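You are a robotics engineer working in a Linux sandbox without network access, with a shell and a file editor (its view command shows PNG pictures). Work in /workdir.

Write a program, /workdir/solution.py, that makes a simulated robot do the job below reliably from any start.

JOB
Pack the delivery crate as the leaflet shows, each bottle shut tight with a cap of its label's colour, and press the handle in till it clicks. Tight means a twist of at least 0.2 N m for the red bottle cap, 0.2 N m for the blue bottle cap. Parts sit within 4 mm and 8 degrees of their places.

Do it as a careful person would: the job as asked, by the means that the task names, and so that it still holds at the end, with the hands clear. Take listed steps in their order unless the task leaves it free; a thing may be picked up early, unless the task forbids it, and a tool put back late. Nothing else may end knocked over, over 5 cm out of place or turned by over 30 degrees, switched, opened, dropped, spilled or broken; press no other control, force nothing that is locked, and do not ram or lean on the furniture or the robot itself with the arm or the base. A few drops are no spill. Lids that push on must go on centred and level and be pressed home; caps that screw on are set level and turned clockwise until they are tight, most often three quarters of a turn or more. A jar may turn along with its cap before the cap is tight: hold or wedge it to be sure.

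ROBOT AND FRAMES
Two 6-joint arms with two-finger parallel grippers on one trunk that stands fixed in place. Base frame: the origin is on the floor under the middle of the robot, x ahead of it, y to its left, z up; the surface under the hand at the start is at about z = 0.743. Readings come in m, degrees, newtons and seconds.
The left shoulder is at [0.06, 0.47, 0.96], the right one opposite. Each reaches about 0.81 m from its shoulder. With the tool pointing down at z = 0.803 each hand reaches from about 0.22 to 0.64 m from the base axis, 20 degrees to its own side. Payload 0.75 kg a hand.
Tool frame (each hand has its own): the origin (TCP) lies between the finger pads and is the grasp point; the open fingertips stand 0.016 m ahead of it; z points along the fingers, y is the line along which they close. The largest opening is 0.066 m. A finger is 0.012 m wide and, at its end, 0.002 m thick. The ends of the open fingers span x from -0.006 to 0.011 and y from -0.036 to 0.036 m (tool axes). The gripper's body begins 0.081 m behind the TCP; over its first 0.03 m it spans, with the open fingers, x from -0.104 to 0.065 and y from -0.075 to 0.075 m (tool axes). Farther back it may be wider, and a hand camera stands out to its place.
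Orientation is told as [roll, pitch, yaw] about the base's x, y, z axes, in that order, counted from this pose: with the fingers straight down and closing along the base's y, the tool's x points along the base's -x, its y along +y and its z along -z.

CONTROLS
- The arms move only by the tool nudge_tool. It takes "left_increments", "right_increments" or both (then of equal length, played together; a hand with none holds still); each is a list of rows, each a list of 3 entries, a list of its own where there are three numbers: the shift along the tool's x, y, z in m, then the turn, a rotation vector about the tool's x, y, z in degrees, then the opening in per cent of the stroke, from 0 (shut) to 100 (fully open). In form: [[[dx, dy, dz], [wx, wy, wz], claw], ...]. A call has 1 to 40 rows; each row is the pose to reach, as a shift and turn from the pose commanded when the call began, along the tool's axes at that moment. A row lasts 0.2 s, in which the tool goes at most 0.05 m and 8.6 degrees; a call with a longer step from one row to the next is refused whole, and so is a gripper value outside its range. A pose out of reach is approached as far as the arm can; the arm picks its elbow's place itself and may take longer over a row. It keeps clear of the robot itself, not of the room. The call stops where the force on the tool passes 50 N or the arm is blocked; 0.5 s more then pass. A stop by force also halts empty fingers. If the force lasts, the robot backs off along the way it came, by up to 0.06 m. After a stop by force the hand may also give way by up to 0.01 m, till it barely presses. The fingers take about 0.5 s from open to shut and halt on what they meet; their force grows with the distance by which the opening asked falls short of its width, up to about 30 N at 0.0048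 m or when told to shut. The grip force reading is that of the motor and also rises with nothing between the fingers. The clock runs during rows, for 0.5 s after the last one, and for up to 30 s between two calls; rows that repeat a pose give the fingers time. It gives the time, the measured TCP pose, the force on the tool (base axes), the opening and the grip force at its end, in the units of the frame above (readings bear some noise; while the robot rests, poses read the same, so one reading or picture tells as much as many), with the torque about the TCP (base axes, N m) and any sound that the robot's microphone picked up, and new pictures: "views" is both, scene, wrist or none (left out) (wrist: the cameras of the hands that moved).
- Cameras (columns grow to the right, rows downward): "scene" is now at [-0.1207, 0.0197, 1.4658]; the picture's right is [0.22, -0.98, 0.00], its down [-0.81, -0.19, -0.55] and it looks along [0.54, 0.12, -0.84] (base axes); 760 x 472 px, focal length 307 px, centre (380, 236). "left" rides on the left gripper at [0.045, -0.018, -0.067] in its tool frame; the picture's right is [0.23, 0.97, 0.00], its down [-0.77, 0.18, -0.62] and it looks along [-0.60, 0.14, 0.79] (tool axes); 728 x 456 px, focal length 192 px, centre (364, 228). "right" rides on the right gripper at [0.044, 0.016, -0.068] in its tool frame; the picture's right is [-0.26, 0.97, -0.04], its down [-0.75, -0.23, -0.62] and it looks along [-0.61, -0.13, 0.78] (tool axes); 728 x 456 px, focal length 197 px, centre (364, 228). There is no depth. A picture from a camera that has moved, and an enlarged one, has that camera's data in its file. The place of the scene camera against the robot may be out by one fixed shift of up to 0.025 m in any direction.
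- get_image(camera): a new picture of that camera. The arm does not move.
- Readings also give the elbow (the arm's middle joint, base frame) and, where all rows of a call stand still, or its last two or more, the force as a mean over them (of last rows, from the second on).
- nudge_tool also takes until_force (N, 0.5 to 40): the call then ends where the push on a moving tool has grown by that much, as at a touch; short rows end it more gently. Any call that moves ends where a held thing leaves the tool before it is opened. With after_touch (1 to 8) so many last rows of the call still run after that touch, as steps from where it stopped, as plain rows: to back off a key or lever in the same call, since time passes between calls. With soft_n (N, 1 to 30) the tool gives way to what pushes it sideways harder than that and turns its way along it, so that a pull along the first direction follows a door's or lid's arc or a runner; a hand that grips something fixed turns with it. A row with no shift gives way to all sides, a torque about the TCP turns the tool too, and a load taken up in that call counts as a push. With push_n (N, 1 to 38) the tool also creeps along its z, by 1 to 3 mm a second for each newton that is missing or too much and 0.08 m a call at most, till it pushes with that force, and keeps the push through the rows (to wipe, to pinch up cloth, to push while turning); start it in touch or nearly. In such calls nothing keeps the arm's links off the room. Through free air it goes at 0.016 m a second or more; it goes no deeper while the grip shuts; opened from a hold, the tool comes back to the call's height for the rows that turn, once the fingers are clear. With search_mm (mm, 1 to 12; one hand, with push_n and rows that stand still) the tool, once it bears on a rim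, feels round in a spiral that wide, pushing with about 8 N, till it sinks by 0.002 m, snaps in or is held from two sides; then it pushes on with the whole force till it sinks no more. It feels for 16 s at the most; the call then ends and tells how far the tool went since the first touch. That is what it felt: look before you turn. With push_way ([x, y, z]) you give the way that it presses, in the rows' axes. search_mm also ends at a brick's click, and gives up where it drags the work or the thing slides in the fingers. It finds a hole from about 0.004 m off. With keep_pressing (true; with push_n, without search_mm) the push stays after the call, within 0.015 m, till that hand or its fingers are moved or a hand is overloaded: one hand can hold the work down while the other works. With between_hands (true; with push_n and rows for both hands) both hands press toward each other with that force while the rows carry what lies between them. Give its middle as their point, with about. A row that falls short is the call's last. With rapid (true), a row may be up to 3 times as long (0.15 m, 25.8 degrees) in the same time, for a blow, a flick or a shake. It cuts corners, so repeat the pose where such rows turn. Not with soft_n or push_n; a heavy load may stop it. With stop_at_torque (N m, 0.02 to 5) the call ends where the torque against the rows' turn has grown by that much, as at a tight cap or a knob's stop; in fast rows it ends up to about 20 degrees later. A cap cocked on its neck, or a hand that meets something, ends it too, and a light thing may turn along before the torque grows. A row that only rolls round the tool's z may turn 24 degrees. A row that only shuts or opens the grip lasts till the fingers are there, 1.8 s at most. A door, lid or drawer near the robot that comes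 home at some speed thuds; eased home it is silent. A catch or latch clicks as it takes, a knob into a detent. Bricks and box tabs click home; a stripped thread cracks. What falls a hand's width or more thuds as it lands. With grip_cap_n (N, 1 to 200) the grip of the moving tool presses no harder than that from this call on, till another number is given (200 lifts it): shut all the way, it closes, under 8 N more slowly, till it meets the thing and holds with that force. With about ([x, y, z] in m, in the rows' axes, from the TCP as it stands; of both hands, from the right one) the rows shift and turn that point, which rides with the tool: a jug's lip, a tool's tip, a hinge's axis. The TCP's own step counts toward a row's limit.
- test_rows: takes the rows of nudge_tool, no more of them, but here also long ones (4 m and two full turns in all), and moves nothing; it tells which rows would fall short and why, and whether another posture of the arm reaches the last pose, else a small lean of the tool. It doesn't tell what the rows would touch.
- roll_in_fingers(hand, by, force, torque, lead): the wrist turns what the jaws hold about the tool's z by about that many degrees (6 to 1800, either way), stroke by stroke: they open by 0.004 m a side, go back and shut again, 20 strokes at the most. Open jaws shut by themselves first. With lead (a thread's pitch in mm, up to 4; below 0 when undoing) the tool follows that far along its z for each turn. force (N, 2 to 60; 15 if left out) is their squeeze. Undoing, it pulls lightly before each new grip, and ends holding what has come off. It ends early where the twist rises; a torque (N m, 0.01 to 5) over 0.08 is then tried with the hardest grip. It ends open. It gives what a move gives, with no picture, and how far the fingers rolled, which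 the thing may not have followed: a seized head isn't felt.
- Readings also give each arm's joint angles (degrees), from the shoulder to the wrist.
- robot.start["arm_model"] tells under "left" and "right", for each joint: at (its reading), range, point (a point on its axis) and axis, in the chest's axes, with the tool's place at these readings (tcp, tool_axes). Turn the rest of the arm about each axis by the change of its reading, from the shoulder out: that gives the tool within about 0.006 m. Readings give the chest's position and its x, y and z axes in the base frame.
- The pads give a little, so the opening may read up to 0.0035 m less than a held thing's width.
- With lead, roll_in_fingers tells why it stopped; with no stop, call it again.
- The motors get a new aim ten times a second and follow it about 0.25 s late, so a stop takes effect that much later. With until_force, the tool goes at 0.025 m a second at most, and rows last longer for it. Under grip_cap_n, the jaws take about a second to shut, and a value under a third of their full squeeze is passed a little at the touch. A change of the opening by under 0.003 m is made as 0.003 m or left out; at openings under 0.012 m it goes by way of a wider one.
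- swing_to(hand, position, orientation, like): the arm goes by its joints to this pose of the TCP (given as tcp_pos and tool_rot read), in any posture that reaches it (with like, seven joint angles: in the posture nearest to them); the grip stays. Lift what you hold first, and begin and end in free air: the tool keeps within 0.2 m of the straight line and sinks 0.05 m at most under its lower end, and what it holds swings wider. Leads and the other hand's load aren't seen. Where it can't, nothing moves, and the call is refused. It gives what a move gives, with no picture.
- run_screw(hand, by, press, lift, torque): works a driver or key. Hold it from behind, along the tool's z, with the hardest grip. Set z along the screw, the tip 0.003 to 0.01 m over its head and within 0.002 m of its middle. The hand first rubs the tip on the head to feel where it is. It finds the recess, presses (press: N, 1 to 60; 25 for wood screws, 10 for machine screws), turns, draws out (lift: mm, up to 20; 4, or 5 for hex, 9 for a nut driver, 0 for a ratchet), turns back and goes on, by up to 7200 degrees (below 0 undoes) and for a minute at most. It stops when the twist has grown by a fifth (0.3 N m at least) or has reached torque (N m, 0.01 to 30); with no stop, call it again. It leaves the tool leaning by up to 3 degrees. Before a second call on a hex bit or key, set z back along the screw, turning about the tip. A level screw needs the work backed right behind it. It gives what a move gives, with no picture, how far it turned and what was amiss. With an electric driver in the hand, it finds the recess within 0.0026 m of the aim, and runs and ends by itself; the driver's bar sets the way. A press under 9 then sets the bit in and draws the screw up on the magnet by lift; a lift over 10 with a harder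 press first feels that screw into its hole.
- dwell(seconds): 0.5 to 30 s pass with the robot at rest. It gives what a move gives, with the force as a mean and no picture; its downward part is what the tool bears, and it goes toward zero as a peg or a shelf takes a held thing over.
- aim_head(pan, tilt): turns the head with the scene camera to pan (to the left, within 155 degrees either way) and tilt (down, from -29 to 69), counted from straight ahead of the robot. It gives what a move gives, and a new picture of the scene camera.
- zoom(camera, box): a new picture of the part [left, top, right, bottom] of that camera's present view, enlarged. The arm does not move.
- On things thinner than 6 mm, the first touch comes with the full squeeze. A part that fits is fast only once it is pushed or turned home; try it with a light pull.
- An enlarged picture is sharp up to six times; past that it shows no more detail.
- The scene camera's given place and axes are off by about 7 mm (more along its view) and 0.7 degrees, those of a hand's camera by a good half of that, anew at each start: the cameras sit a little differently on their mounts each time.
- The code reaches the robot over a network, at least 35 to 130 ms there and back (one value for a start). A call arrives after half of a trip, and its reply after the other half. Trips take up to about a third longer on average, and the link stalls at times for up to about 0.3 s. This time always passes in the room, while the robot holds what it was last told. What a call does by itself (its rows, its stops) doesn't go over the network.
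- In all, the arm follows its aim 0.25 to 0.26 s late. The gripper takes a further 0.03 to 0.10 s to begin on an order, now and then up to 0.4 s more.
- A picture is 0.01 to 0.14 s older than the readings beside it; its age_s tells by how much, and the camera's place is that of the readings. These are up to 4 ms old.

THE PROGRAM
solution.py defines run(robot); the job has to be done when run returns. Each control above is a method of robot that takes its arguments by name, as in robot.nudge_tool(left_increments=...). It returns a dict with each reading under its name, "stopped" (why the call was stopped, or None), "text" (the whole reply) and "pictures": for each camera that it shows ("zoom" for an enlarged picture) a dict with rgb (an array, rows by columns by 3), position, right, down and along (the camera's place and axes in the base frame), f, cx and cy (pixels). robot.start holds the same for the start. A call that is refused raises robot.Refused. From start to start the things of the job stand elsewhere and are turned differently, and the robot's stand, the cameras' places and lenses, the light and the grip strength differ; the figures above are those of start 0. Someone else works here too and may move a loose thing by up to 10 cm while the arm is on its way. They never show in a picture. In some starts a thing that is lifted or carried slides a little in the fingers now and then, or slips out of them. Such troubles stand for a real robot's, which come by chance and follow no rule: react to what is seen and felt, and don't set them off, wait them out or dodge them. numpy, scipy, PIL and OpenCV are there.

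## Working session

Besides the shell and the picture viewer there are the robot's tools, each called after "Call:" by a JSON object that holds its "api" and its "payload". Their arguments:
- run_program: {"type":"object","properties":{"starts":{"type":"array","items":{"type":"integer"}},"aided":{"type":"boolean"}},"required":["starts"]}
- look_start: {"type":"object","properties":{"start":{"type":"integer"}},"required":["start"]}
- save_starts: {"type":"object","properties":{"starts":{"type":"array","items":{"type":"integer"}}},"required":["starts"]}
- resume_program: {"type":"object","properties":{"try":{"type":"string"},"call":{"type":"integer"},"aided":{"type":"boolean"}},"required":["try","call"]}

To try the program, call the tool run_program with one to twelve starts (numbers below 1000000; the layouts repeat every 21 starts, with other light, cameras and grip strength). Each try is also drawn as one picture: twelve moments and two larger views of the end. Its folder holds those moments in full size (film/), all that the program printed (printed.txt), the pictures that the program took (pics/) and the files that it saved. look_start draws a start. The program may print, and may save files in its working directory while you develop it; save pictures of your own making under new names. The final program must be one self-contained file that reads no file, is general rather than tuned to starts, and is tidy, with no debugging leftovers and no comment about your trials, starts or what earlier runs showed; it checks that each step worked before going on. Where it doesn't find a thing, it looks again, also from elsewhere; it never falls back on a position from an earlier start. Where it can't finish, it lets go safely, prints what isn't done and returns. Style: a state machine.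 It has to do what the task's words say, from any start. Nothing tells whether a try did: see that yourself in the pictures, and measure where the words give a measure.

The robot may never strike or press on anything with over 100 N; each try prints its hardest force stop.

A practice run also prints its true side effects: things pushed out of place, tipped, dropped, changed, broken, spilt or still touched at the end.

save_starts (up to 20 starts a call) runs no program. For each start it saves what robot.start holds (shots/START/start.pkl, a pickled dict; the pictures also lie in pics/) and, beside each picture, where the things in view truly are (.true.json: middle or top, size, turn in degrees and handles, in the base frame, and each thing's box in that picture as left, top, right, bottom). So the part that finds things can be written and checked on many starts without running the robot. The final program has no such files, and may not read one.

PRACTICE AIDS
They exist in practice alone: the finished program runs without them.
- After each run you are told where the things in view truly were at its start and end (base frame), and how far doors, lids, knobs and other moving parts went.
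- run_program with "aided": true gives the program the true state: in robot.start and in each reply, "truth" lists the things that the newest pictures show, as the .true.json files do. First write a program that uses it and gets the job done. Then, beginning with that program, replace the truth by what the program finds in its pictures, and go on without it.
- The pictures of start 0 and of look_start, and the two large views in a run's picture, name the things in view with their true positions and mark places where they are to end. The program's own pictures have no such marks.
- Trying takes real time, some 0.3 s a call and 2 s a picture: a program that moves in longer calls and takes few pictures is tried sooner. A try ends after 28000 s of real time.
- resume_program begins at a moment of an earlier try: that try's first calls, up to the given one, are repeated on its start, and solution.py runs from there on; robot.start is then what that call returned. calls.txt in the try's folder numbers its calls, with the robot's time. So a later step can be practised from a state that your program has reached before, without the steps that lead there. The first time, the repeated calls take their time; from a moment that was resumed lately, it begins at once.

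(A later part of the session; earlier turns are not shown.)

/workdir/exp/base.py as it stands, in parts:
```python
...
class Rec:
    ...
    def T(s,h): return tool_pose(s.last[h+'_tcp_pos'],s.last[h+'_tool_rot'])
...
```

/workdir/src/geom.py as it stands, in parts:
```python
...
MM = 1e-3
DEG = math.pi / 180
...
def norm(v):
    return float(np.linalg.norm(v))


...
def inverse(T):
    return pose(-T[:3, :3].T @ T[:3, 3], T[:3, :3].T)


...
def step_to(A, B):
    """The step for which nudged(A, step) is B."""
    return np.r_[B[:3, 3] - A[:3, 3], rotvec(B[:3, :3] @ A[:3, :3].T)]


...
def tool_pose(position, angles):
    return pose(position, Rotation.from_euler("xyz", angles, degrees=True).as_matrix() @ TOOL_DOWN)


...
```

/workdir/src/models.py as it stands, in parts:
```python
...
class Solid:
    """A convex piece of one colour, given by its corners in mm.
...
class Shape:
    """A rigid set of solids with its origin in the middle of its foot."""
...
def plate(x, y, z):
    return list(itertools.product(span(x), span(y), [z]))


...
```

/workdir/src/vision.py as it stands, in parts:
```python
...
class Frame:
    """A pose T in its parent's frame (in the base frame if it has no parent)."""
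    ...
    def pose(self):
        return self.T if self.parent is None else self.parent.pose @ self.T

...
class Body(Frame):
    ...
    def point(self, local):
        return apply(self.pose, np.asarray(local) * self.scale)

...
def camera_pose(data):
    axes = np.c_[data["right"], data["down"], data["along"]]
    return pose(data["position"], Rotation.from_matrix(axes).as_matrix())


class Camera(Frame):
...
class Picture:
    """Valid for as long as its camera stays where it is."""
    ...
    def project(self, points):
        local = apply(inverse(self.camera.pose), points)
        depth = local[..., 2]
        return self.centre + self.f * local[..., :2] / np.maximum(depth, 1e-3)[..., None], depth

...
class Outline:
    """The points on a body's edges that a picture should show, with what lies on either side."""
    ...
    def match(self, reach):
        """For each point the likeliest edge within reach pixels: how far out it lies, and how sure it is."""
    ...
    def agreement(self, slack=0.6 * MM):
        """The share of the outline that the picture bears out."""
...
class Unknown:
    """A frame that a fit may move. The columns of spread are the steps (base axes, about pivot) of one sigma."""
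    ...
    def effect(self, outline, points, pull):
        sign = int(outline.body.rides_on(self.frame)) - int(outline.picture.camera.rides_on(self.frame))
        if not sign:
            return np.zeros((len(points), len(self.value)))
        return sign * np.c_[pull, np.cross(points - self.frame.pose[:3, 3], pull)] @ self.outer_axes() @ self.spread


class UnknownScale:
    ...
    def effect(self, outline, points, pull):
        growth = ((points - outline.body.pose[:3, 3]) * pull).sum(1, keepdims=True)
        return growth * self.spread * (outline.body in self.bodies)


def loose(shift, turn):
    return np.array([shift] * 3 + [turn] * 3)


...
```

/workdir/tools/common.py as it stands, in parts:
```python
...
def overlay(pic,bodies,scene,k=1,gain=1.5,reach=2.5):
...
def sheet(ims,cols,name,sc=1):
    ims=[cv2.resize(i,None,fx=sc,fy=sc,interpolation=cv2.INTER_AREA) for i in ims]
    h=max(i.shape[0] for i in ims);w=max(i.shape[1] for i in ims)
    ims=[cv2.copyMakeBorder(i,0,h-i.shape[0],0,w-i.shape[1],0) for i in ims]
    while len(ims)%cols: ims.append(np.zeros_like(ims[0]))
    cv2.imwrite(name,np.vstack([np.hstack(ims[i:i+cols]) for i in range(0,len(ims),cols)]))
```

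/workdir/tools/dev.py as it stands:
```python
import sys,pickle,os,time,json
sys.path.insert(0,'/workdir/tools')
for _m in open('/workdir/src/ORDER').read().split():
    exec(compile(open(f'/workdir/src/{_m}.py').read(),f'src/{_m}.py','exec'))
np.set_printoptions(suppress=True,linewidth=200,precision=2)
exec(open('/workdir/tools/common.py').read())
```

Call:
{"api": "run_program", "payload": {"starts": [0,1,2,3,4,5,6,7,8,9,10], "aided": true}}

```text
start 0: the program ran to its end; ended at 88 s after 57 calls; force stops 0; side effects: none; picture: runs/007_start0/film.png
truly, at the start (base frame, m): long divider middle [0.394, 0.232, 0.775], turned -102.0 degrees; short divider middle [0.354, 0.241, 0.775], turned 78.0 degrees; ice pack middle [0.482, 0.37, 0.792], turned -169.0 degrees; short divider middle [0.314, 0.249, 0.775], turned -102.0 degrees; ice pack middle [0.618, 0.081, 0.792], turned -132.0 degrees; black coffee bottle middle [0.655, 0.202, 0.814], turned -157.0 degrees; black coffee bottle middle [0.603, 0.273, 0.814], turned -136.0 degrees; milk coffee bottle middle [0.663, -0.086, 0.814], turned 57.0 degrees; milk coffee bottle middle [0.534, -0.224, 0.814], turned 103.0 degrees; red bottle cap middle [0.541, 0.193, 0.752], turned -50.0 degrees; red bottle cap middle [0.357, 0.447, 0.752], turned -148.0 degrees; blue bottle cap middle [0.37, -0.092, 0.752], turned -2.0 degrees; blue bottle cap middle [0.345, -0.036, 0.752], turned -106.0 degrees; carrying handle middle [0.393, -0.231, 0.754], turned -95.0 degrees; delivery crate middle [0.481, 0.056, 0.777], turned -91.0 degrees; slotted stand middle [0.354, 0.241, 0.754], turned -102.0 degrees
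truly, at the end (base frame, m): long divider middle [0.394, 0.232, 0.775], turned -102.0 degrees; short divider middle [0.354, 0.241, 0.775], turned 78.0 degrees; ice pack middle [0.482, 0.37, 0.792], turned -169.0 degrees; short divider middle [0.314, 0.249, 0.775], turned -102.0 degrees; ice pack middle [0.618, 0.081, 0.792], turned -132.0 degrees; black coffee bottle middle [0.655, 0.202, 0.814], turned -157.0 degrees; black coffee bottle middle [0.603, 0.273, 0.814], turned -136.0 degrees; milk coffee bottle middle [0.663, -0.086, 0.814], turned 57.0 degrees; milk coffee bottle middle [0.534, -0.224, 0.814], turned 103.0 degrees; red bottle cap middle [0.541, 0.193, 0.752], turned -50.0 degrees; red bottle cap middle [0.357, 0.447, 0.752], turned -148.0 degrees; blue bottle cap middle [0.37, -0.092, 0.752], turned -2.0 degrees; blue bottle cap middle [0.345, -0.036, 0.752], turned -106.0 degrees; carrying handle middle [0.393, -0.231, 0.754], turned -95.0 degrees; blue drip filter middle [0.316, -0.397, 0.773], turned -96.0 degrees; gold filter lid middle [0.33, -0.493, 0.758], turned -96.0 degrees
real 53.42579126358032

start 1: the program ran to its end; ended at 82 s after 57 calls; force stops 0; side effects: none; picture: runs/007_start1/film.png
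truly, at the start (base frame, m): long divider middle [0.448, 0.368, 0.777], turned 105.0 degrees; short divider middle [0.406, 0.357, 0.777], turned 105.0 degrees; ice pack middle [0.597, -0.172, 0.795], turned 27.0 degrees; short divider middle [0.364, 0.346, 0.777], turned 105.0 degrees; ice pack middle [0.555, -0.292, 0.795], turned 161.0 degrees; black coffee bottle middle [0.671, 0.17, 0.818], turned 15.0 degrees; black coffee bottle middle [0.681, -0.125, 0.818], turned -81.0 degrees; milk coffee bottle middle [0.653, 0.02, 0.818], turned 153.0 degrees; milk coffee bottle middle [0.612, 0.342, 0.818], turned 130.0 degrees; red bottle cap middle [0.336, 0.035, 0.753], turned 28.0 degrees; red bottle cap middle [0.388, 0.237, 0.753], turned 63.0 degrees; blue bottle cap middle [0.289, -0.184, 0.753], turned -21.0 degrees; blue bottle cap middle [0.538, 0.219, 0.753], turned 165.0 degrees; carrying handle middle [0.425, -0.2, 0.754], turned -89.0 degrees; delivery crate middle [0.482, 0.066, 0.779], turned -78.0 degrees; slotted stand middle [0.406, 0.357, 0.754], turned -75.0 degrees
truly, at the end (base frame, m): long divider middle [0.448, 0.368, 0.777], turned 105.0 degrees; short divider middle [0.406, 0.357, 0.777], turned 105.0 degrees; ice pack middle [0.597, -0.172, 0.795], turned 27.0 degrees; short divider middle [0.364, 0.346, 0.777], turned 105.0 degrees; ice pack middle [0.555, -0.292, 0.795], turned 161.0 degrees; black coffee bottle middle [0.671, 0.17, 0.818], turned 15.0 degrees; black coffee bottle middle [0.681, -0.125, 0.818], turned -81.0 degrees; milk coffee bottle middle [0.653, 0.02, 0.818], turned 153.0 degrees; milk coffee bottle middle [0.612, 0.342, 0.818], turned 130.0 degrees; red bottle cap middle [0.336, 0.035, 0.753], turned 28.0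 degrees; red bottle cap middle [0.388, 0.237, 0.753], turned 63.0 degrees; blue bottle cap middle [0.289, -0.184, 0.753], turned -21.0 degrees; blue bottle cap middle [0.538, 0.219, 0.753], turned 165.0 degrees; carrying handle middle [0.425, -0.2, 0.754], turned -89.0 degrees; blue drip filter middle [0.311, -0.398, 0.774], turned -112.0 degrees; gold filter lid middle [0.355, -0.488, 0.758], turned -81.0 degrees
real 50.12746477127075

start 2: the program ran to its end; ended at 85 s after 57 calls; force stops 0; side effects: none; picture: runs/007_start2/film.png
truly, at the start (base frame, m): long divider middle [0.355, 0.268, 0.769], turned 87.0 degrees; short divider middle [0.317, 0.271, 0.769], turned 87.0 degrees; ice pack middle [0.544, 0.387, 0.785], turned -99.0 degrees; short divider middle [0.279, 0.273, 0.769], turned 87.0 degrees; ice pack middle [0.642, 0.066, 0.785], turned -136.0 degrees; black coffee bottle middle [0.633, -0.105, 0.805], turned 142.0 degrees; black coffee bottle middle [0.595, -0.194, 0.805], turned 6.0 degrees; milk coffee bottle middle [0.441, 0.278, 0.805], turned 54.0 degrees; milk coffee bottle middle [0.604, 0.181, 0.805], turned -160.0 degrees; red bottle cap middle [0.615, 0.26, 0.748], turned 143.0 degrees; red bottle cap middle [0.302, 0.143, 0.748], turned 77.0 degrees; blue bottle cap middle [0.308, -0.097, 0.748], turned 83.0 degrees; blue bottle cap middle [0.585, 0.319, 0.748], turned 152.0 degrees; carrying handle middle [0.43, -0.118, 0.749], turned -80.0 degrees; slotted stand middle [0.317, 0.271, 0.749], turned -93.0 degrees; delivery crate middle [0.491, 0.123, 0.771], turned -78.0 degrees
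truly, at the end (base frame, m): long divider middle [0.355, 0.268, 0.769], turned 87.0 degrees; short divider middle [0.317, 0.271, 0.769], turned 87.0 degrees; ice pack middle [0.544, 0.387, 0.785], turned -99.0 degrees; short divider middle [0.279, 0.273, 0.769], turned 87.0 degrees; ice pack middle [0.642, 0.066, 0.785], turned -136.0 degrees; black coffee bottle middle [0.633, -0.105, 0.805], turned 142.0 degrees; black coffee bottle middle [0.595, -0.194, 0.805], turned 6.0 degrees; milk coffee bottle middle [0.441, 0.278, 0.805], turned 54.0 degrees; milk coffee bottle middle [0.604, 0.181, 0.805], turned -160.0 degrees; red bottle cap middle [0.615, 0.26, 0.748], turned 143.0 degrees; red bottle cap middle [0.302, 0.143, 0.748], turned 77.0 degrees; blue bottle cap middle [0.308, -0.097, 0.748], turned 83.0 degrees; blue bottle cap middle [0.585, 0.319, 0.748], turned 152.0 degrees; carrying handle middle [0.43, -0.118, 0.749], turned -80.0 degrees; locking peg middle [0.404, -0.512, 0.748], turned -89.0 degrees; gold filter lid middle [0.397, -0.412, 0.754], turned -89.0 degrees
real 53.59575414657593

start 3: the program ran to its end; ended at 79 s after 57 calls; force stops 0; side effects: none; picture: runs/007_start3/film.png
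truly, at the start (base frame, m): long divider middle [0.355, 0.293, 0.77], turned 79.0 degrees; short divider middle [0.316, 0.301, 0.77], turned 79.0 degrees; ice pack middle [0.47, 0.313, 0.787], turned -149.0 degrees; short divider middle [0.278, 0.309, 0.77], turned -101.0 degrees; ice pack middle [0.527, 0.448, 0.787], turned 4.0 degrees; black coffee bottle middle [0.463, -0.052, 0.808], turned -69.0 degrees; black coffee bottle middle [0.615, -0.177, 0.808], turned 80.0 degrees; milk coffee bottle middle [0.309, 0.004, 0.808], turned -90.0 degrees; milk coffee bottle middle [0.595, 0.062, 0.808], turned 12.0 degrees; red bottle cap middle [0.246, -0.008, 0.748], turned -90.0 degrees; red bottle cap middle [0.252, 0.063, 0.748], turned -83.0 degrees; blue bottle cap middle [0.266, 0.194, 0.748], turned -89.0 degrees; blue bottle cap middle [0.406, 0.389, 0.748], turned -165.0 degrees; carrying handle middle [0.312, -0.161, 0.75], turned -92.0 degrees; slotted stand middle [0.316, 0.301, 0.75], turned -101.0 degrees; delivery crate middle [0.46, 0.152, 0.772], turned -43.0 degrees
truly, at the end (base frame, m): long divider middle [0.355, 0.293, 0.77], turned 79.0 degrees; short divider middle [0.316, 0.301, 0.77], turned 79.0 degrees; ice pack middle [0.47, 0.313, 0.787], turned -149.0 degrees; short divider middle [0.278, 0.309, 0.77], turned -101.0 degrees; ice pack middle [0.527, 0.448, 0.787], turned 4.0 degrees; black coffee bottle middle [0.463, -0.052, 0.808], turned -69.0 degrees; black coffee bottle middle [0.615, -0.177, 0.808], turned 80.0 degrees; milk coffee bottle middle [0.309, 0.004, 0.808], turned -90.0 degrees; milk coffee bottle middle [0.595, 0.062, 0.808], turned 12.0 degrees; red bottle cap middle [0.246, -0.008, 0.748], turned -90.0 degrees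; red bottle cap middle [0.252, 0.063, 0.748], turned -83.0 degrees; blue bottle cap middle [0.266, 0.194, 0.748], turned -89.0 degrees; blue bottle cap middle [0.406, 0.389, 0.748], turned -165.0 degrees; carrying handle middle [0.312, -0.161, 0.75], turned -92.0 degrees; gold filter lid middle [0.3, -0.446, 0.754], turned -89.0 degrees; locking peg middle [0.329, -0.513, 0.749], turned -74.0 degrees
real 49.954699993133545

start 4: the program ran to its end; ended at 80 s after 57 calls; force stops 0; side effects: none; picture: runs/007_start4/film.png
truly, at the start (base frame, m): long divider middle [0.424, 0.323, 0.76], turned 70.0 degrees; short divider middle [0.388, 0.336, 0.76], turned 70.0 degrees; ice pack middle [0.502, 0.262, 0.776], turned 41.0 degrees; short divider middle [0.352, 0.349, 0.76], turned 70.0 degrees; ice pack middle [0.284, 0.052, 0.776], turned -94.0 degrees; black coffee bottle middle [0.608, 0.093, 0.796], turned -150.0 degrees; black coffee bottle middle [0.565, -0.094, 0.796], turned -27.0 degrees; milk coffee bottle middle [0.545, -0.251, 0.796], turned -129.0 degrees; milk coffee bottle middle [0.51, 0.376, 0.796], turned -178.0 degrees; red bottle cap middle [0.303, 0.003, 0.739], turned 6.0 degrees; red bottle cap middle [0.348, 0.098, 0.739], turned -20.0 degrees; blue bottle cap middle [0.358, 0.236, 0.739], turned -92.0 degrees; blue bottle cap middle [0.55, -0.017, 0.739], turned -2.0 degrees; carrying handle middle [0.383, -0.224, 0.74], turned -97.0 degrees; slotted stand middle [0.388, 0.336, 0.74], turned -110.0 degrees; delivery crate middle [0.463, 0.086, 0.762], turned -113.0 degrees
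truly, at the end (base frame, m): long divider middle [0.424, 0.323, 0.76], turned 70.0 degrees; short divider middle [0.388, 0.336, 0.76], turned 70.0 degrees; ice pack middle [0.502, 0.262, 0.776], turned 41.0 degrees; short divider middle [0.352, 0.349, 0.76], turned 70.0 degrees; ice pack middle [0.284, 0.052, 0.776], turned -94.0 degrees; black coffee bottle middle [0.608, 0.093, 0.796], turned -150.0 degrees; black coffee bottle middle [0.565, -0.094, 0.796], turned -27.0 degrees; milk coffee bottle middle [0.545, -0.251, 0.796], turned -129.0 degrees; milk coffee bottle middle [0.51, 0.376, 0.796], turned -178.0 degrees; red bottle cap middle [0.303, 0.003, 0.739], turned 6.0 degrees; red bottle cap middle [0.348, 0.098, 0.739], turned -20.0 degrees; blue bottle cap middle [0.358, 0.236, 0.739], turned -92.0 degrees; blue bottle cap middle [0.55, -0.017, 0.739], turned -2.0 degrees; carrying handle middle [0.383, -0.224, 0.74], turned -97.0 degrees; gold filter lid middle [0.266, -0.471, 0.745], turned -88.0 degrees; blue drip filter middle [0.259, -0.371, 0.758], turned -85.0 degrees
real 52.86014127731323

start 5: the program ran to its end; ended at 84 s after 57 calls; force stops 0; side effects: none; picture: runs/007_start5/film.png
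truly, at the start (base frame, m): long divider middle [0.379, 0.267, 0.764], turned 85.0 degrees; short divider middle [0.337, 0.271, 0.764], turned 85.0 degrees; ice pack middle [0.59, 0.318, 0.782], turned -164.0 degrees; short divider middle [0.314, 0.27, 0.764], turned 88.0 degrees; ice pack middle [0.564, -0.221, 0.782], turned -56.0 degrees; black coffee bottle middle [0.585, 0.203, 0.804], turned 44.0 degrees; black coffee bottle middle [0.534, -0.327, 0.804], turned -178.0 degrees; milk coffee bottle middle [0.566, -0.117, 0.804], turned -174.0 degrees; milk coffee bottle middle [0.573, 0.016, 0.804], turned -156.0 degrees; red bottle cap middle [0.314, 0.109, 0.741], turned -34.0 degrees; red bottle cap middle [0.313, -0.03, 0.741], turned 25.0 degrees; blue bottle cap middle [0.488, 0.183, 0.741], turned 7.0 degrees; blue bottle cap middle [0.28, 0.155, 0.741], turned -165.0 degrees; carrying handle middle [0.326, -0.205, 0.742], turned -95.0 degrees; delivery crate middle [0.439, 0.031, 0.767], turned -95.0 degrees; slotted stand middle [0.337, 0.271, 0.742], turned -95.0 degrees
truly, at the end (base frame, m): long divider middle [0.379, 0.267, 0.764], turned 85.0 degrees; short divider middle [0.337, 0.271, 0.764], turned 85.0 degrees; ice pack middle [0.59, 0.318, 0.782], turned -164.0 degrees; short divider middle [0.314, 0.27, 0.764], turned 88.0 degrees; ice pack middle [0.564, -0.221, 0.782], turned -56.0 degrees; black coffee bottle middle [0.585, 0.203, 0.804], turned 44.0 degrees; black coffee bottle middle [0.534, -0.327, 0.804], turned -178.0 degrees; milk coffee bottle middle [0.566, -0.117, 0.804], turned -174.0 degrees; milk coffee bottle middle [0.573, 0.016, 0.804], turned -156.0 degrees; red bottle cap middle [0.314, 0.109, 0.741], turned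 -34.0 degrees; red bottle cap middle [0.313, -0.03, 0.741], turned 25.0 degrees; blue bottle cap middle [0.488, 0.183, 0.741], turned 7.0 degrees; blue bottle cap middle [0.28, 0.155, 0.741], turned -165.0 degrees; carrying handle middle [0.326, -0.205, 0.742], turned -95.0 degrees; gold filter lid middle [0.262, -0.504, 0.746], turned -95.0 degrees; blue drip filter middle [0.232, -0.365, 0.762], turned -120.0 degrees
real 51.94275093078613

start 6: the program ran to its end; ended at 83 s after 57 calls; force stops 0; side effects: none; picture: runs/007_start6/film.png
truly, at the start (base frame, m): long divider middle [0.387, 0.356, 0.771], turned 93.0 degrees; short divider middle [0.328, 0.36, 0.776], turned 86.0 degrees; ice pack middle [0.493, 0.32, 0.793], turned 40.0 degrees; short divider middle [0.29, 0.363, 0.776], turned 86.0 degrees; ice pack middle [0.325, 0.065, 0.793], turned 100.0 degrees; black coffee bottle middle [0.437, 0.485, 0.813], turned 156.0 degrees; black coffee bottle middle [0.512, -0.068, 0.813], turned -90.0 degrees; milk coffee bottle middle [0.606, -0.104, 0.813], turned -138.0 degrees; milk coffee bottle middle [0.572, 0.047, 0.813], turned -161.0 degrees; red bottle cap middle [0.62, 0.227, 0.755], turned -71.0 degrees; red bottle cap middle [0.329, 0.019, 0.755], turned -78.0 degrees; blue bottle cap middle [0.291, 0.195, 0.755], turned 73.0 degrees; blue bottle cap middle [0.318, 0.119, 0.755], turned -116.0 degrees; carrying handle middle [0.325, -0.13, 0.756], turned -92.0 degrees; delivery crate middle [0.462, 0.162, 0.778], turned -55.0 degrees; slotted stand middle [0.328, 0.36, 0.756], turned -94.0 degrees
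truly, at the end (base frame, m): long divider middle [0.387, 0.356, 0.771], turned 93.0 degrees; short divider middle [0.328, 0.36, 0.776], turned 86.0 degrees; ice pack middle [0.493, 0.32, 0.793], turned 40.0 degrees; short divider middle [0.29, 0.363, 0.776], turned 86.0 degrees; ice pack middle [0.325, 0.065, 0.793], turned 100.0 degrees; black coffee bottle middle [0.437, 0.485, 0.813], turned 156.0 degrees; black coffee bottle middle [0.512, -0.068, 0.813], turned -90.0 degrees; milk coffee bottle middle [0.606, -0.104, 0.813], turned -138.0 degrees; milk coffee bottle middle [0.572, 0.047, 0.813], turned -161.0 degrees; red bottle cap middle [0.62, 0.227, 0.755], turned -71.0 degrees; red bottle cap middle [0.329, 0.019, 0.755], turned -78.0 degrees; blue bottle cap middle [0.291, 0.195, 0.755], turned 73.0 degrees; blue bottle cap middle [0.318, 0.119, 0.755], turned -116.0 degrees; carrying handle middle [0.325, -0.13, 0.756], turned -92.0 degrees; gold filter lid middle [0.288, -0.437, 0.761], turned -126.0 degrees; locking peg middle [0.305, -0.5, 0.756], turned -87.0 degrees
real 53.25419759750366

start 7: the program ran to its end; ended at 82 s after 57 calls; force stops 0; side effects: none; picture: runs/007_start7/film.png
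truly, at the start (base frame, m): long divider middle [0.375, 0.288, 0.772], turned -99.0 degrees; short divider middle [0.351, 0.283, 0.772], turned 79.0 degrees; ice pack middle [0.437, 0.152, 0.788], turned 104.0 degrees; short divider middle [0.313, 0.291, 0.772], turned 79.0 degrees; ice pack middle [0.615, 0.309, 0.788], turned -143.0 degrees; black coffee bottle middle [0.457, 0.308, 0.809], turned 104.0 degrees; black coffee bottle middle [0.575, 0.169, 0.809], turned 83.0 degrees; milk coffee bottle middle [0.641, -0.048, 0.809], turned 21.0 degrees; milk coffee bottle middle [0.659, -0.216, 0.809], turned 43.0 degrees; red bottle cap middle [0.294, 0.01, 0.75], turned -155.0 degrees; red bottle cap middle [0.26, -0.192, 0.75], turned 136.0 degrees; blue bottle cap middle [0.304, -0.081, 0.75], turned -134.0 degrees; blue bottle cap middle [0.355, 0.036, 0.75], turned 76.0 degrees; carrying handle middle [0.452, -0.262, 0.751], turned -86.0 degrees; delivery crate middle [0.475, -0.01, 0.774], turned -108.0 degrees; slotted stand middle [0.351, 0.283, 0.751], turned -101.0 degrees
truly, at the end (base frame, m): long divider middle [0.375, 0.288, 0.772], turned -99.0 degrees; short divider middle [0.351, 0.283, 0.772], turned 79.0 degrees; ice pack middle [0.437, 0.152, 0.788], turned 104.0 degrees; short divider middle [0.313, 0.291, 0.772], turned 79.0 degrees; ice pack middle [0.615, 0.309, 0.788], turned -143.0 degrees; black coffee bottle middle [0.457, 0.308, 0.809], turned 104.0 degrees; black coffee bottle middle [0.575, 0.169, 0.809], turned 83.0 degrees; milk coffee bottle middle [0.641, -0.048, 0.809], turned 21.0 degrees; milk coffee bottle middle [0.659, -0.216, 0.809], turned 43.0 degrees; red bottle cap middle [0.294, 0.01, 0.75], turned -155.0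 degrees; red bottle cap middle [0.26, -0.192, 0.75], turned 136.0 degrees; blue bottle cap middle [0.304, -0.081, 0.75], turned -134.0 degrees; blue bottle cap middle [0.355, 0.036, 0.75], turned 76.0 degrees; carrying handle middle [0.452, -0.262, 0.751], turned -86.0 degrees; blue drip filter middle [0.257, -0.403, 0.772], turned -106.0 degrees; gold filter lid middle [0.269, -0.506, 0.756], turned -87.0 degrees
real 52.601083278656006

start 8: the program ran to its end; ended at 84 s after 57 calls; force stops 0; side effects: none; picture: runs/007_start8/film.png
truly, at the start (base frame, m): long divider middle [0.474, 0.322, 0.766], turned -110.0 degrees; short divider middle [0.435, 0.336, 0.766], turned 70.0 degrees; ice pack middle [0.686, 0.198, 0.784], turned -112.0 degrees; short divider middle [0.396, 0.35, 0.766], turned -110.0 degrees; ice pack middle [0.651, 0.297, 0.784], turned 4.0 degrees; black coffee bottle middle [0.655, -0.054, 0.806], turned 112.0 degrees; black coffee bottle middle [0.546, -0.164, 0.806], turned -92.0 degrees; milk coffee bottle middle [0.632, 0.035, 0.806], turned -133.0 degrees; milk coffee bottle middle [0.325, -0.023, 0.806], turned -104.0 degrees; red bottle cap middle [0.63, 0.152, 0.743], turned 143.0 degrees; red bottle cap middle [0.368, 0.163, 0.743], turned -96.0 degrees; blue bottle cap middle [0.283, -0.087, 0.743], turned -35.0 degrees; blue bottle cap middle [0.373, 0.074, 0.743], turned -50.0 degrees; carrying handle middle [0.391, -0.19, 0.744], turned -103.0 degrees; delivery crate middle [0.496, 0.079, 0.768], turned -97.0 degrees; slotted stand middle [0.435, 0.336, 0.744], turned -110.0 degrees
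truly, at the end (base frame, m): long divider middle [0.474, 0.322, 0.766], turned -110.0 degrees; short divider middle [0.435, 0.336, 0.766], turned 70.0 degrees; ice pack middle [0.686, 0.198, 0.784], turned -112.0 degrees; short divider middle [0.396, 0.35, 0.766], turned -110.0 degrees; ice pack middle [0.651, 0.297, 0.784], turned 4.0 degrees; black coffee bottle middle [0.655, -0.054, 0.806], turned 112.0 degrees; black coffee bottle middle [0.546, -0.164, 0.806], turned -92.0 degrees; milk coffee bottle middle [0.632, 0.035, 0.806], turned -133.0 degrees; milk coffee bottle middle [0.325, -0.023, 0.806], turned -104.0 degrees; red bottle cap middle [0.63, 0.152, 0.743], turned 143.0 degrees; red bottle cap middle [0.368, 0.163, 0.743], turned -96.0 degrees; blue bottle cap middle [0.283, -0.087, 0.743], turned -35.0 degrees; blue bottle cap middle [0.373, 0.074, 0.743], turned -50.0 degrees; carrying handle middle [0.391, -0.19, 0.744], turned -103.0 degrees; gold filter lid middle [0.269, -0.437, 0.748], turned -70.0 degrees; locking peg middle [0.311, -0.528, 0.743], turned -78.0 degrees
real 53.11485242843628

start 9: the program ran to its end; ended at 83 s after 57 calls; force stops 0; side effects: none; picture: runs/007_start9/film.png
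truly, at the start (base frame, m): long divider middle [0.508, 0.28, 0.779], turned 110.0 degrees; short divider middle [0.486, 0.264, 0.779], turned 110.0 degrees; ice pack middle [0.616, -0.28, 0.796], turned 140.0 degrees; short divider middle [0.43, 0.252, 0.779], turned 110.0 degrees; ice pack middle [0.677, 0.131, 0.796], turned 12.0 degrees; black coffee bottle middle [0.633, 0.331, 0.818], turned -135.0 degrees; black coffee bottle middle [0.544, -0.205, 0.818], turned 70.0 degrees; milk coffee bottle middle [0.638, -0.018, 0.818], turned 159.0 degrees; milk coffee bottle middle [0.508, -0.352, 0.818], turned -94.0 degrees; red bottle cap middle [0.598, -0.133, 0.755], turned -120.0 degrees; red bottle cap middle [0.338, 0.014, 0.755], turned -139.0 degrees; blue bottle cap middle [0.326, -0.109, 0.755], turned 119.0 degrees; blue bottle cap middle [0.341, 0.094, 0.755], turned -101.0 degrees; carrying handle middle [0.377, -0.265, 0.757], turned -95.0 degrees; slotted stand middle [0.469, 0.266, 0.757], turned -70.0 degrees; delivery crate middle [0.494, 0.051, 0.781], turned -113.0 degrees
truly, at the end (base frame, m): long divider middle [0.508, 0.28, 0.779], turned 110.0 degrees; short divider middle [0.486, 0.264, 0.779], turned 110.0 degrees; ice pack middle [0.616, -0.28, 0.796], turned 140.0 degrees; short divider middle [0.43, 0.252, 0.779], turned 110.0 degrees; ice pack middle [0.677, 0.131, 0.796], turned 12.0 degrees; black coffee bottle middle [0.633, 0.331, 0.818], turned -135.0 degrees; black coffee bottle middle [0.544, -0.205, 0.818], turned 70.0 degrees; milk coffee bottle middle [0.638, -0.018, 0.818], turned 159.0 degrees; milk coffee bottle middle [0.508, -0.352, 0.818], turned -94.0 degrees; red bottle cap middle [0.598, -0.133, 0.755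], turned -120.0 degrees; red bottle cap middle [0.338, 0.014, 0.755], turned -139.0 degrees; blue bottle cap middle [0.326, -0.109, 0.755], turned 119.0 degrees; blue bottle cap middle [0.341, 0.094, 0.755], turned -101.0 degrees; carrying handle middle [0.377, -0.265, 0.757], turned -95.0 degrees; blue drip filter middle [0.281, -0.432, 0.775], turned -113.0 degrees; gold filter lid middle [0.289, -0.523, 0.761], turned -60.0 degrees
real 53.09411144256592

start 10: the program ran to its end; ended at 84 s after 57 calls; force stops 0; side effects: none; picture: runs/007_start10/film.png
truly, at the start (base frame, m): long divider middle [0.411, 0.226, 0.764], turned 107.0 degrees; short divider middle [0.371, 0.214, 0.764], turned 107.0 degrees; ice pack middle [0.539, -0.299, 0.782], turned 54.0 degrees; short divider middle [0.331, 0.202, 0.764], turned 107.0 degrees; ice pack middle [0.66, -0.049, 0.782], turned -20.0 degrees; black coffee bottle middle [0.679, 0.199, 0.804], turned 3.0 degrees; black coffee bottle middle [0.655, -0.159, 0.804], turned -79.0 degrees; milk coffee bottle middle [0.656, -0.295, 0.804], turned 8.0 degrees; milk coffee bottle middle [0.527, 0.284, 0.804], turned -117.0 degrees; red bottle cap middle [0.517, 0.175, 0.74], turned -153.0 degrees; red bottle cap middle [0.324, 0.03, 0.74], turned -179.0 degrees; blue bottle cap middle [0.369, -0.098, 0.74], turned -91.0 degrees; blue bottle cap middle [0.51, -0.133, 0.74], turned 111.0 degrees; carrying handle middle [0.392, -0.264, 0.742], turned -85.0 degrees; slotted stand middle [0.371, 0.214, 0.742], turned -73.0 degrees; delivery crate middle [0.527, 0.017, 0.766], turned -117.0 degrees
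truly, at the end (base frame, m): long divider middle [0.411, 0.226, 0.764], turned 107.0 degrees; short divider middle [0.371, 0.214, 0.764], turned 107.0 degrees; ice pack middle [0.539, -0.299, 0.782], turned 54.0 degrees; short divider middle [0.331, 0.202, 0.764], turned 107.0 degrees; ice pack middle [0.66, -0.049, 0.782], turned -20.0 degrees; black coffee bottle middle [0.679, 0.199, 0.804], turned 3.0 degrees; black coffee bottle middle [0.655, -0.159, 0.804], turned -79.0 degrees; milk coffee bottle middle [0.656, -0.295, 0.804], turned 8.0 degrees; milk coffee bottle middle [0.527, 0.284, 0.804], turned -117.0 degrees; red bottle cap middle [0.517, 0.175, 0.74], turned -153.0 degrees; red bottle cap middle [0.324, 0.03, 0.74], turned -179.0 degrees; blue bottle cap middle [0.369, -0.098, 0.74], turned -91.0 degrees; blue bottle cap middle [0.51, -0.133, 0.74], turned 111.0 degrees; carrying handle middle [0.392, -0.264, 0.742], turned -85.0 degrees; blue drip filter middle [0.337, -0.426, 0.76], turned -92.0 degrees; gold filter lid middle [0.295, -0.542, 0.746], turned -145.0 degrees
real 52.905168771743774
```

```bash
cd /workdir; ls runs
```

```text
003_start0
005_start0
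006_start0
007_start0
007_start1
007_start10
007_start2
007_start3
007_start4
007_start5
007_start6
007_start7
007_start8
007_start9
```

```bash
cd /workdir; cat > tools/shapefit.py <<'E'
from dev import *
from scipy.spatial import cKDTree
def derivs(make,P):
    """shapes, and per shape d(trace)/d(param)"""
    S=make(P); keys=list(P); out={}
    Sp=[make({**P,k:P[k]+0.01}) for k in keys]
    for n,sh in S.items():
        D=[]
        for si,s in enumerate(sh.solids):
            if not s.traced: continue
            dc=np.stack([(q[n].solids[si].corners-s.corners)/0.01 for q in Sp],-1)
            for a,b,_,_ in s.edges:
                ia,ib=(np.linalg.norm(s.corners-v,axis=1).argmin() for v in(a,b)); c=max(1,round(norm(b-a)/(2*MM)))
                D+=[dc[ia]+(dc[ib]-dc[ia])*(k+.5)/c for k in range(c)]
        sh.D=np.array(D); sh.tree=cKDTree(np.c_[sh.trace[:,0],sh.trace_colour]); sh.key=n
    return S
def reduced(pictures,bodies,unknowns,scene,npar,reach):
    v=np.concatenate([u.value for u in unknowns]); m=len(v)
    N=np.zeros((m+npar,m+npar)); N[:m,:m]=np.eye(m); r=np.r_[-v,np.zeros(npar)]; ag={}
    for pic in pictures:
        for b in bodies:
            o=Outline(b,pic,scene,800)
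            if len(o.local)<8: continue
            pts=b.point(o.local); px,dep=pic.project(pts); fine=pic.f/np.median(dep)*MM
            rad=float(np.clip(reach*fine,2,20)); off,sure=o.match(rad)
            ag.setdefault(b.shape.name,[]).append((o.agreement(),len(px)))
            w=sure*min(1,60/len(sure))/(.25+(.3*fine)**2)/(1+(off/max(.8,rad*.5))**2)**2
            pull=np.c_[o.outward*pic.f,-((px-pic.centre)*o.outward).sum(1)]/dep[:,None]@pic.camera.pose[:3,:3].T
            D=b.shape.D[b.shape.tree.query(np.c_[o.local,o.colour])[1]]
            J=np.hstack([u.effect(o,pts,pull) for u in unknowns]+[np.einsum('ni,nik->nk',pull@b.pose[:3,:3]*b.scale,D)])
            N+=J.T@(J*w[:,None]); r+=J.T@(off*w)
    K=np.linalg.solve(N[:m,:m],N[:m,m:])
    return N[m:,m:]-N[m:,:m]@K, r[m:]-K.T@r[:m], ag
E
cat > tools/t2.py <<'E'
from shapefit import *
P=dict(xa=-5,xb=4.8,yi=0,yo=1.6,zt=16,wa=-15.5,wb=17.5,wi=3.7,wo=17.5,xbo=4.8,wbo=17.5)
def make(P):
    o={}
    for s in (-1,1):
        tip=[(P['xa'],P['yi']*s,P['zt']),(P['xa'],P['yo']*s,P['zt']),(P['xb'],P['yi']*s,P['zt']),(P['xb'],P['yo']*s,P['zt'])]
        waist=plate((P['wa'],P['wb']),(P['wi']*s,P['wo']*s),-30)
        root=plate((-28,31),(5*s,27*s),-54)
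        o[s]=Shape('finger',[Solid(tip+waist,BLACK),Solid(waist+root,OPAQUE),Solid(root+plate((-25,28),(6*s,28*s),-84),OPAQUE)])
    return o
G=[]
for s in os.listdir('shots'):
    st=pickle.load(open(f'shots/{s}/start.pkl','rb'))
    for h in ('left','right'):
        d=st['pictures'][h]; hand=Frame(tool_pose(st[h+'_tcp_pos'],st[h+'_tool_rot']))
        cam=Camera(h,d,inverse(hand.T)@camera_pose(d),hand)
        F=[Body(FINGERS[k],pose([0,k*st[h+'_grip_width']/2,0]),hand) for k in(-1,1)]
        G.append((Picture(cam,d),F,Unknown(cam,loose(2.5*MM,.3*DEG)),s))
for it in range(8):
    S=derivs(make,P); N=np.eye(len(P))*1.; r=np.zeros(len(P)); A=[]
    for pic,F,u,s in G:
        for b,k in zip(F,(-1,1)): b.shape=S[k]
        fit([pic],F,[u],F,(8,6,4,2,1) if it<3 else (2,1))
        a,b,ag=reduced([pic],F,[u],F,len(P),3 if it<4 else 1); N+=a; r+=b; A.append(np.mean([x[0] for x in ag['finger']]))
    for k,d in zip(P,np.linalg.solve(N,r)): P[k]+=d
    print({k:round(float(v),2) for k,v in P.items()},np.mean(A),np.min(A))
E=np.array([step_to(u.start,u.frame.T)/loose(MM,DEG) for _,_,u,_ in G]); print(E.mean(0),E.std(0),abs(E).max(0))
print(np.array([u.start[:3,3]/MM for _,_,u,_ in G]).std(0), np.log([p.camera.gains for p,_,_,_ in G]).std(0), np.log([p.camera.gains for p,_,_,_ in G]).mean(0))
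sheet([overlay(p,F,F,2)[200:800,200:1300] for p,F,u,s in [G[i] for i in np.argsort(A)[[0,1,20,30]]]],2,'tmp/o2.png',0.7)
E
time python3 tools/t2.py
```

```text
{'xa': -0.91, 'xb': 9.08, 'yi': 0.37, 'yo': 1.64, 'zt': 15.26, 'wa': -16.05, 'wb': 18.64, 'wi': 4.45, 'wo': 20.58, 'xbo': 4.8, 'wbo': 17.5} 0.8788291094193622 0.3635569531795947
{'xa': 0.07, 'xb': 10.12, 'yi': 0.18, 'yo': 1.22, 'zt': 14.88, 'wa': -15.34, 'wb': 19.25, 'wi': 4.29, 'wo': 20.65, 'xbo': 4.8, 'wbo': 17.5} 0.9478559162128346 0.40740740740740744
{'xa': 0.57, 'xb': 10.62, 'yi': -0.03, 'yo': 0.83, 'zt': 14.37, 'wa': -14.69, 'wb': 19.57, 'wi': 4.03, 'wo': 20.24, 'xbo': 4.8, 'wbo': 17.5} 0.9465992859774784 0.4142367066895368
{'xa': 0.94, 'xb': 10.98, 'yi': -0.23, 'yo': 0.46, 'zt': 13.86, 'wa': -14.12, 'wb': 19.8, 'wi': 3.77, 'wo': 19.72, 'xbo': 4.8, 'wbo': 17.5} 0.9472779463985221 0.42452830188679247
{'xa': 1.34, 'xb': 11.28, 'yi': -0.46, 'yo': 0.26, 'zt': 13.22, 'wa': -13.6, 'wb': 19.92, 'wi': 3.52, 'wo': 19.38, 'xbo': 4.8, 'wbo': 17.5} 0.9471469851465476 0.42609351432880843
{'xa': 1.67, 'xb': 11.54, 'yi': -0.67, 'yo': 0.07, 'zt': 12.68, 'wa': -13.1, 'wb': 20.05, 'wi': 3.27, 'wo': 19.0, 'xbo': 4.8, 'wbo': 17.5} 0.9481975993166235 0.41874057315233787
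{'xa': 1.97, 'xb': 11.78, 'yi': -0.86, 'yo': -0.11, 'zt': 12.19, 'wa': -12.65, 'wb': 20.19, 'wi': 3.04, 'wo': 18.62, 'xbo': 4.8, 'wbo': 17.5} 0.9476514118461926 0.43525712171661113
{'xa': 2.25, 'xb': 12.0, 'yi': -1.03, 'yo': -0.28, 'zt': 11.75, 'wa': -12.22, 'wb': 20.31, 'wi': 2.83, 'wo': 18.26, 'xbo': 4.8, 'wbo': 17.5} 0.9461648031492407 0.42686274509803923
[-0.13  0.36  0.1   0.01 -0.    0.  ] [2.99 1.98 3.87 0.14 0.14 0.22] [7.63 6.25 9.65 0.3  0.27 0.57]
[ 3.47 14.52  1.77] [0.05 0.   0.05] [-0.06  0.   -0.02]
real	0m6.760s
user	0m6.534s
sys	0m0.168s
```

View /workdir/tmp/o2.png

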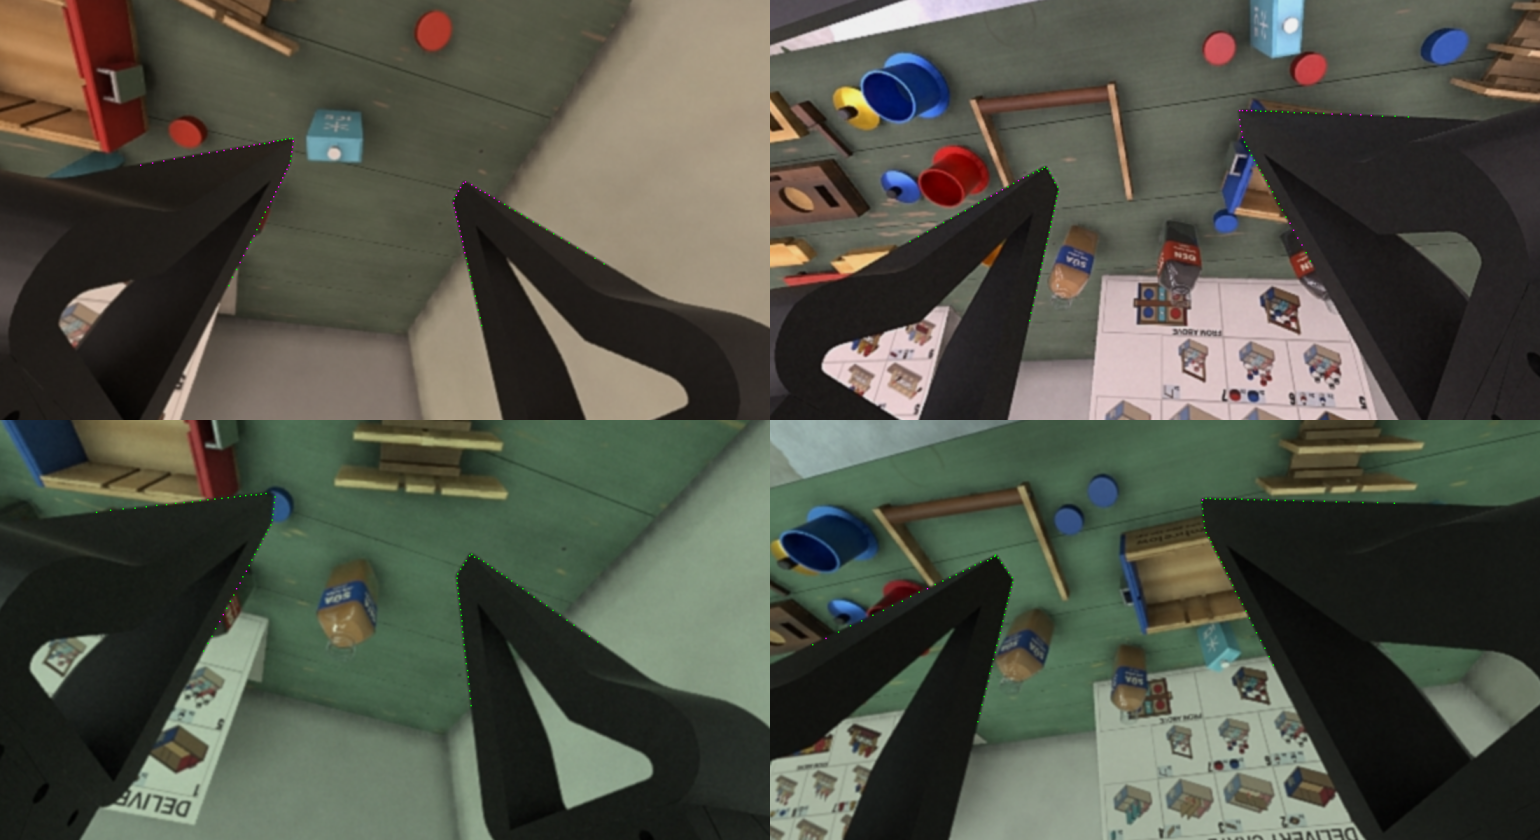

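```bash
cd /workdir; python3 - <<'E'
s=open('tools/t2.py').read()
a=s.index("G=[]"); 
s=s[:a].replace("P=dict(xa=-5,xb=4.8,yi=0,yo=1.6,zt=16,wa=-15.5,wb=17.5,wi=3.7,wo=17.5,xbo=4.8,wbo=17.5)","P=dict(xa=-.7,xb=9.3,yi=0.2,yo=1.6,zt=15.5,wa=-16,wb=18.8,wi=4.4,wo=20.6)\nCOLOUR_TABLE[BLACK]=1-COLOUR_TABLE[GREEN]")+'''
G=[]
for s in range(11):
    L=pickle.load(open(f'runs/007_start{s}/log.pkl','rb')); st=L[0][2]
    for h in ('left','right'):
        d=st['pictures'][h]; hand=Frame(tool_pose(st[h+'_tcp_pos'],st[h+'_tool_rot']))
        cam=Camera(h,d,inverse(hand.T)@camera_pose(d),hand); hand.T=np.eye(4)
        V=[]
        for r in [r for n,k,r in L if h in r.get('pictures',{})][2:6]:
            V.append((Picture(cam,r['pictures'][h]),[Body(FINGERS[k],pose([0,k*r[h+'_grip_width']/2,0]),hand) for k in(-1,1)]))
        G.append((V,Unknown(cam,loose(2.5*MM,.3*DEG))))
import shapefit,dev
O=dev.Outline
class O2(O):
    def __init__(s,b,p,others,most=500):
        O.__init__(s,b,p,p.F,most)
        if b not in p.F: s.local=s.local[:0]
dev.Outline=shapefit.Outline=O2
for it in range(8):
    S=derivs(make,P); N=np.eye(len(P))*.3; r=np.zeros(len(P)); A=[]
    for V,u in G:
        for pic,F in V:
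            pic.F=F
            for b,k in zip(F,(-1,1)): b.shape=S[k]
        pics=[p for p,_ in V]; FF=sum([F for _,F in V],[])
        fit(pics,FF,[u],FF,(8,8,6,4,2,1) if it<2 else (2,1))
        a,b,ag=reduced(pics,FF,[u],FF,len(P),2 if it<3 else 1); N+=a; r+=b; A.append(np.mean([x[0] for x in ag['finger']]))
    for k,d in zip(P,np.linalg.solve(N,r)): P[k]+=d
    print({k:round(float(v),2) for k,v in P.items()},np.mean(A),np.min(A))
E=np.array([step_to(u.start,u.frame.T)/loose(MM,DEG) for _,u in G]); print(E.mean(0),E.std(0),abs(E).max(0))
print(np.array([u.frame.T[:3,3]/MM for _,u in G]).T)
'''
open('tools/t2.py','w').write(s)
E
python3 tools/t2.py
```

```text
{'xa': 0.46, 'xb': 10.36, 'yi': 0.14, 'yo': 1.58, 'zt': 14.79, 'wa': -15.36, 'wb': 19.26, 'wi': 4.5, 'wo': 21.48} 0.8594014928575192 0.7274787974080427
{'xa': 0.7, 'xb': 10.59, 'yi': 0.13, 'yo': 1.56, 'zt': 14.72, 'wa': -15.17, 'wb': 19.42, 'wi': 4.51, 'wo': 21.6} 0.8612581902354073 0.7287683438155137
{'xa': 0.75, 'xb': 10.65, 'yi': 0.13, 'yo': 1.56, 'zt': 14.72, 'wa': -15.13, 'wb': 19.47, 'wi': 4.51, 'wo': 21.61} 0.8616864426643716 0.7285167714884696
{'xa': 0.79, 'xb': 10.63, 'yi': 0.12, 'yo': 1.65, 'zt': 14.67, 'wa': -15.09, 'wb': 19.48, 'wi': 4.5, 'wo': 21.61} 0.8615488690072213 0.7270213137665968
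{'xa': 0.81, 'xb': 10.63, 'yi': 0.11, 'yo': 1.68, 'zt': 14.65, 'wa': -15.08, 'wb': 19.48, 'wi': 4.5, 'wo': 21.6} 0.8628602832690909 0.7350818653537854
{'xa': 0.81, 'xb': 10.62, 'yi': 0.11, 'yo': 1.69, 'zt': 14.65, 'wa': -15.08, 'wb': 19.49, 'wi': 4.5, 'wo': 21.6} 0.8625225809924337 0.7326308849616285
{'xa': 0.81, 'xb': 10.62, 'yi': 0.11, 'yo': 1.7, 'zt': 14.65, 'wa': -15.08, 'wb': 19.49, 'wi': 4.5, 'wo': 21.59} 0.8630680091216167 0.7339848332495391
{'xa': 0.81, 'xb': 10.62, 'yi': 0.11, 'yo': 1.7, 'zt': 14.64, 'wa': -15.08, 'wb': 19.49, 'wi': 4.5, 'wo': 21.59} 0.8626677065423906 0.7326308849616285
[-0.01 -0.33  0.    0.04  0.01 -0.01] [3.45 1.76 4.36 0.21 0.17 0.28] [8.33 4.92 8.47 0.46 0.39 0.5 ]
[[ 48.98  42.31  55.64  57.71  49.6   44.73  52.1   47.57  45.72  50.36  51.54  48.98  51.24  54.97  54.45  58.44  50.33  58.04  50.37  51.6   49.84  51.61]
 [-18.71  19.09 -14.94   5.27 -18.06  14.22 -18.86  14.05 -14.07  18.71  -9.63  16.78 -19.84   6.91 -10.4    8.19  -8.98  17.55 -17.32  12.39 -15.2   17.15]
 [-73.5  -66.29 -74.73 -70.71 -71.36 -62.74 -70.32 -63.76 -64.95 -79.12 -67.95 -62.84 -72.76 -72.52 -72.45 -75.91 -70.51 -69.72 -75.37 -67.81 -67.54 -71.66]]
```

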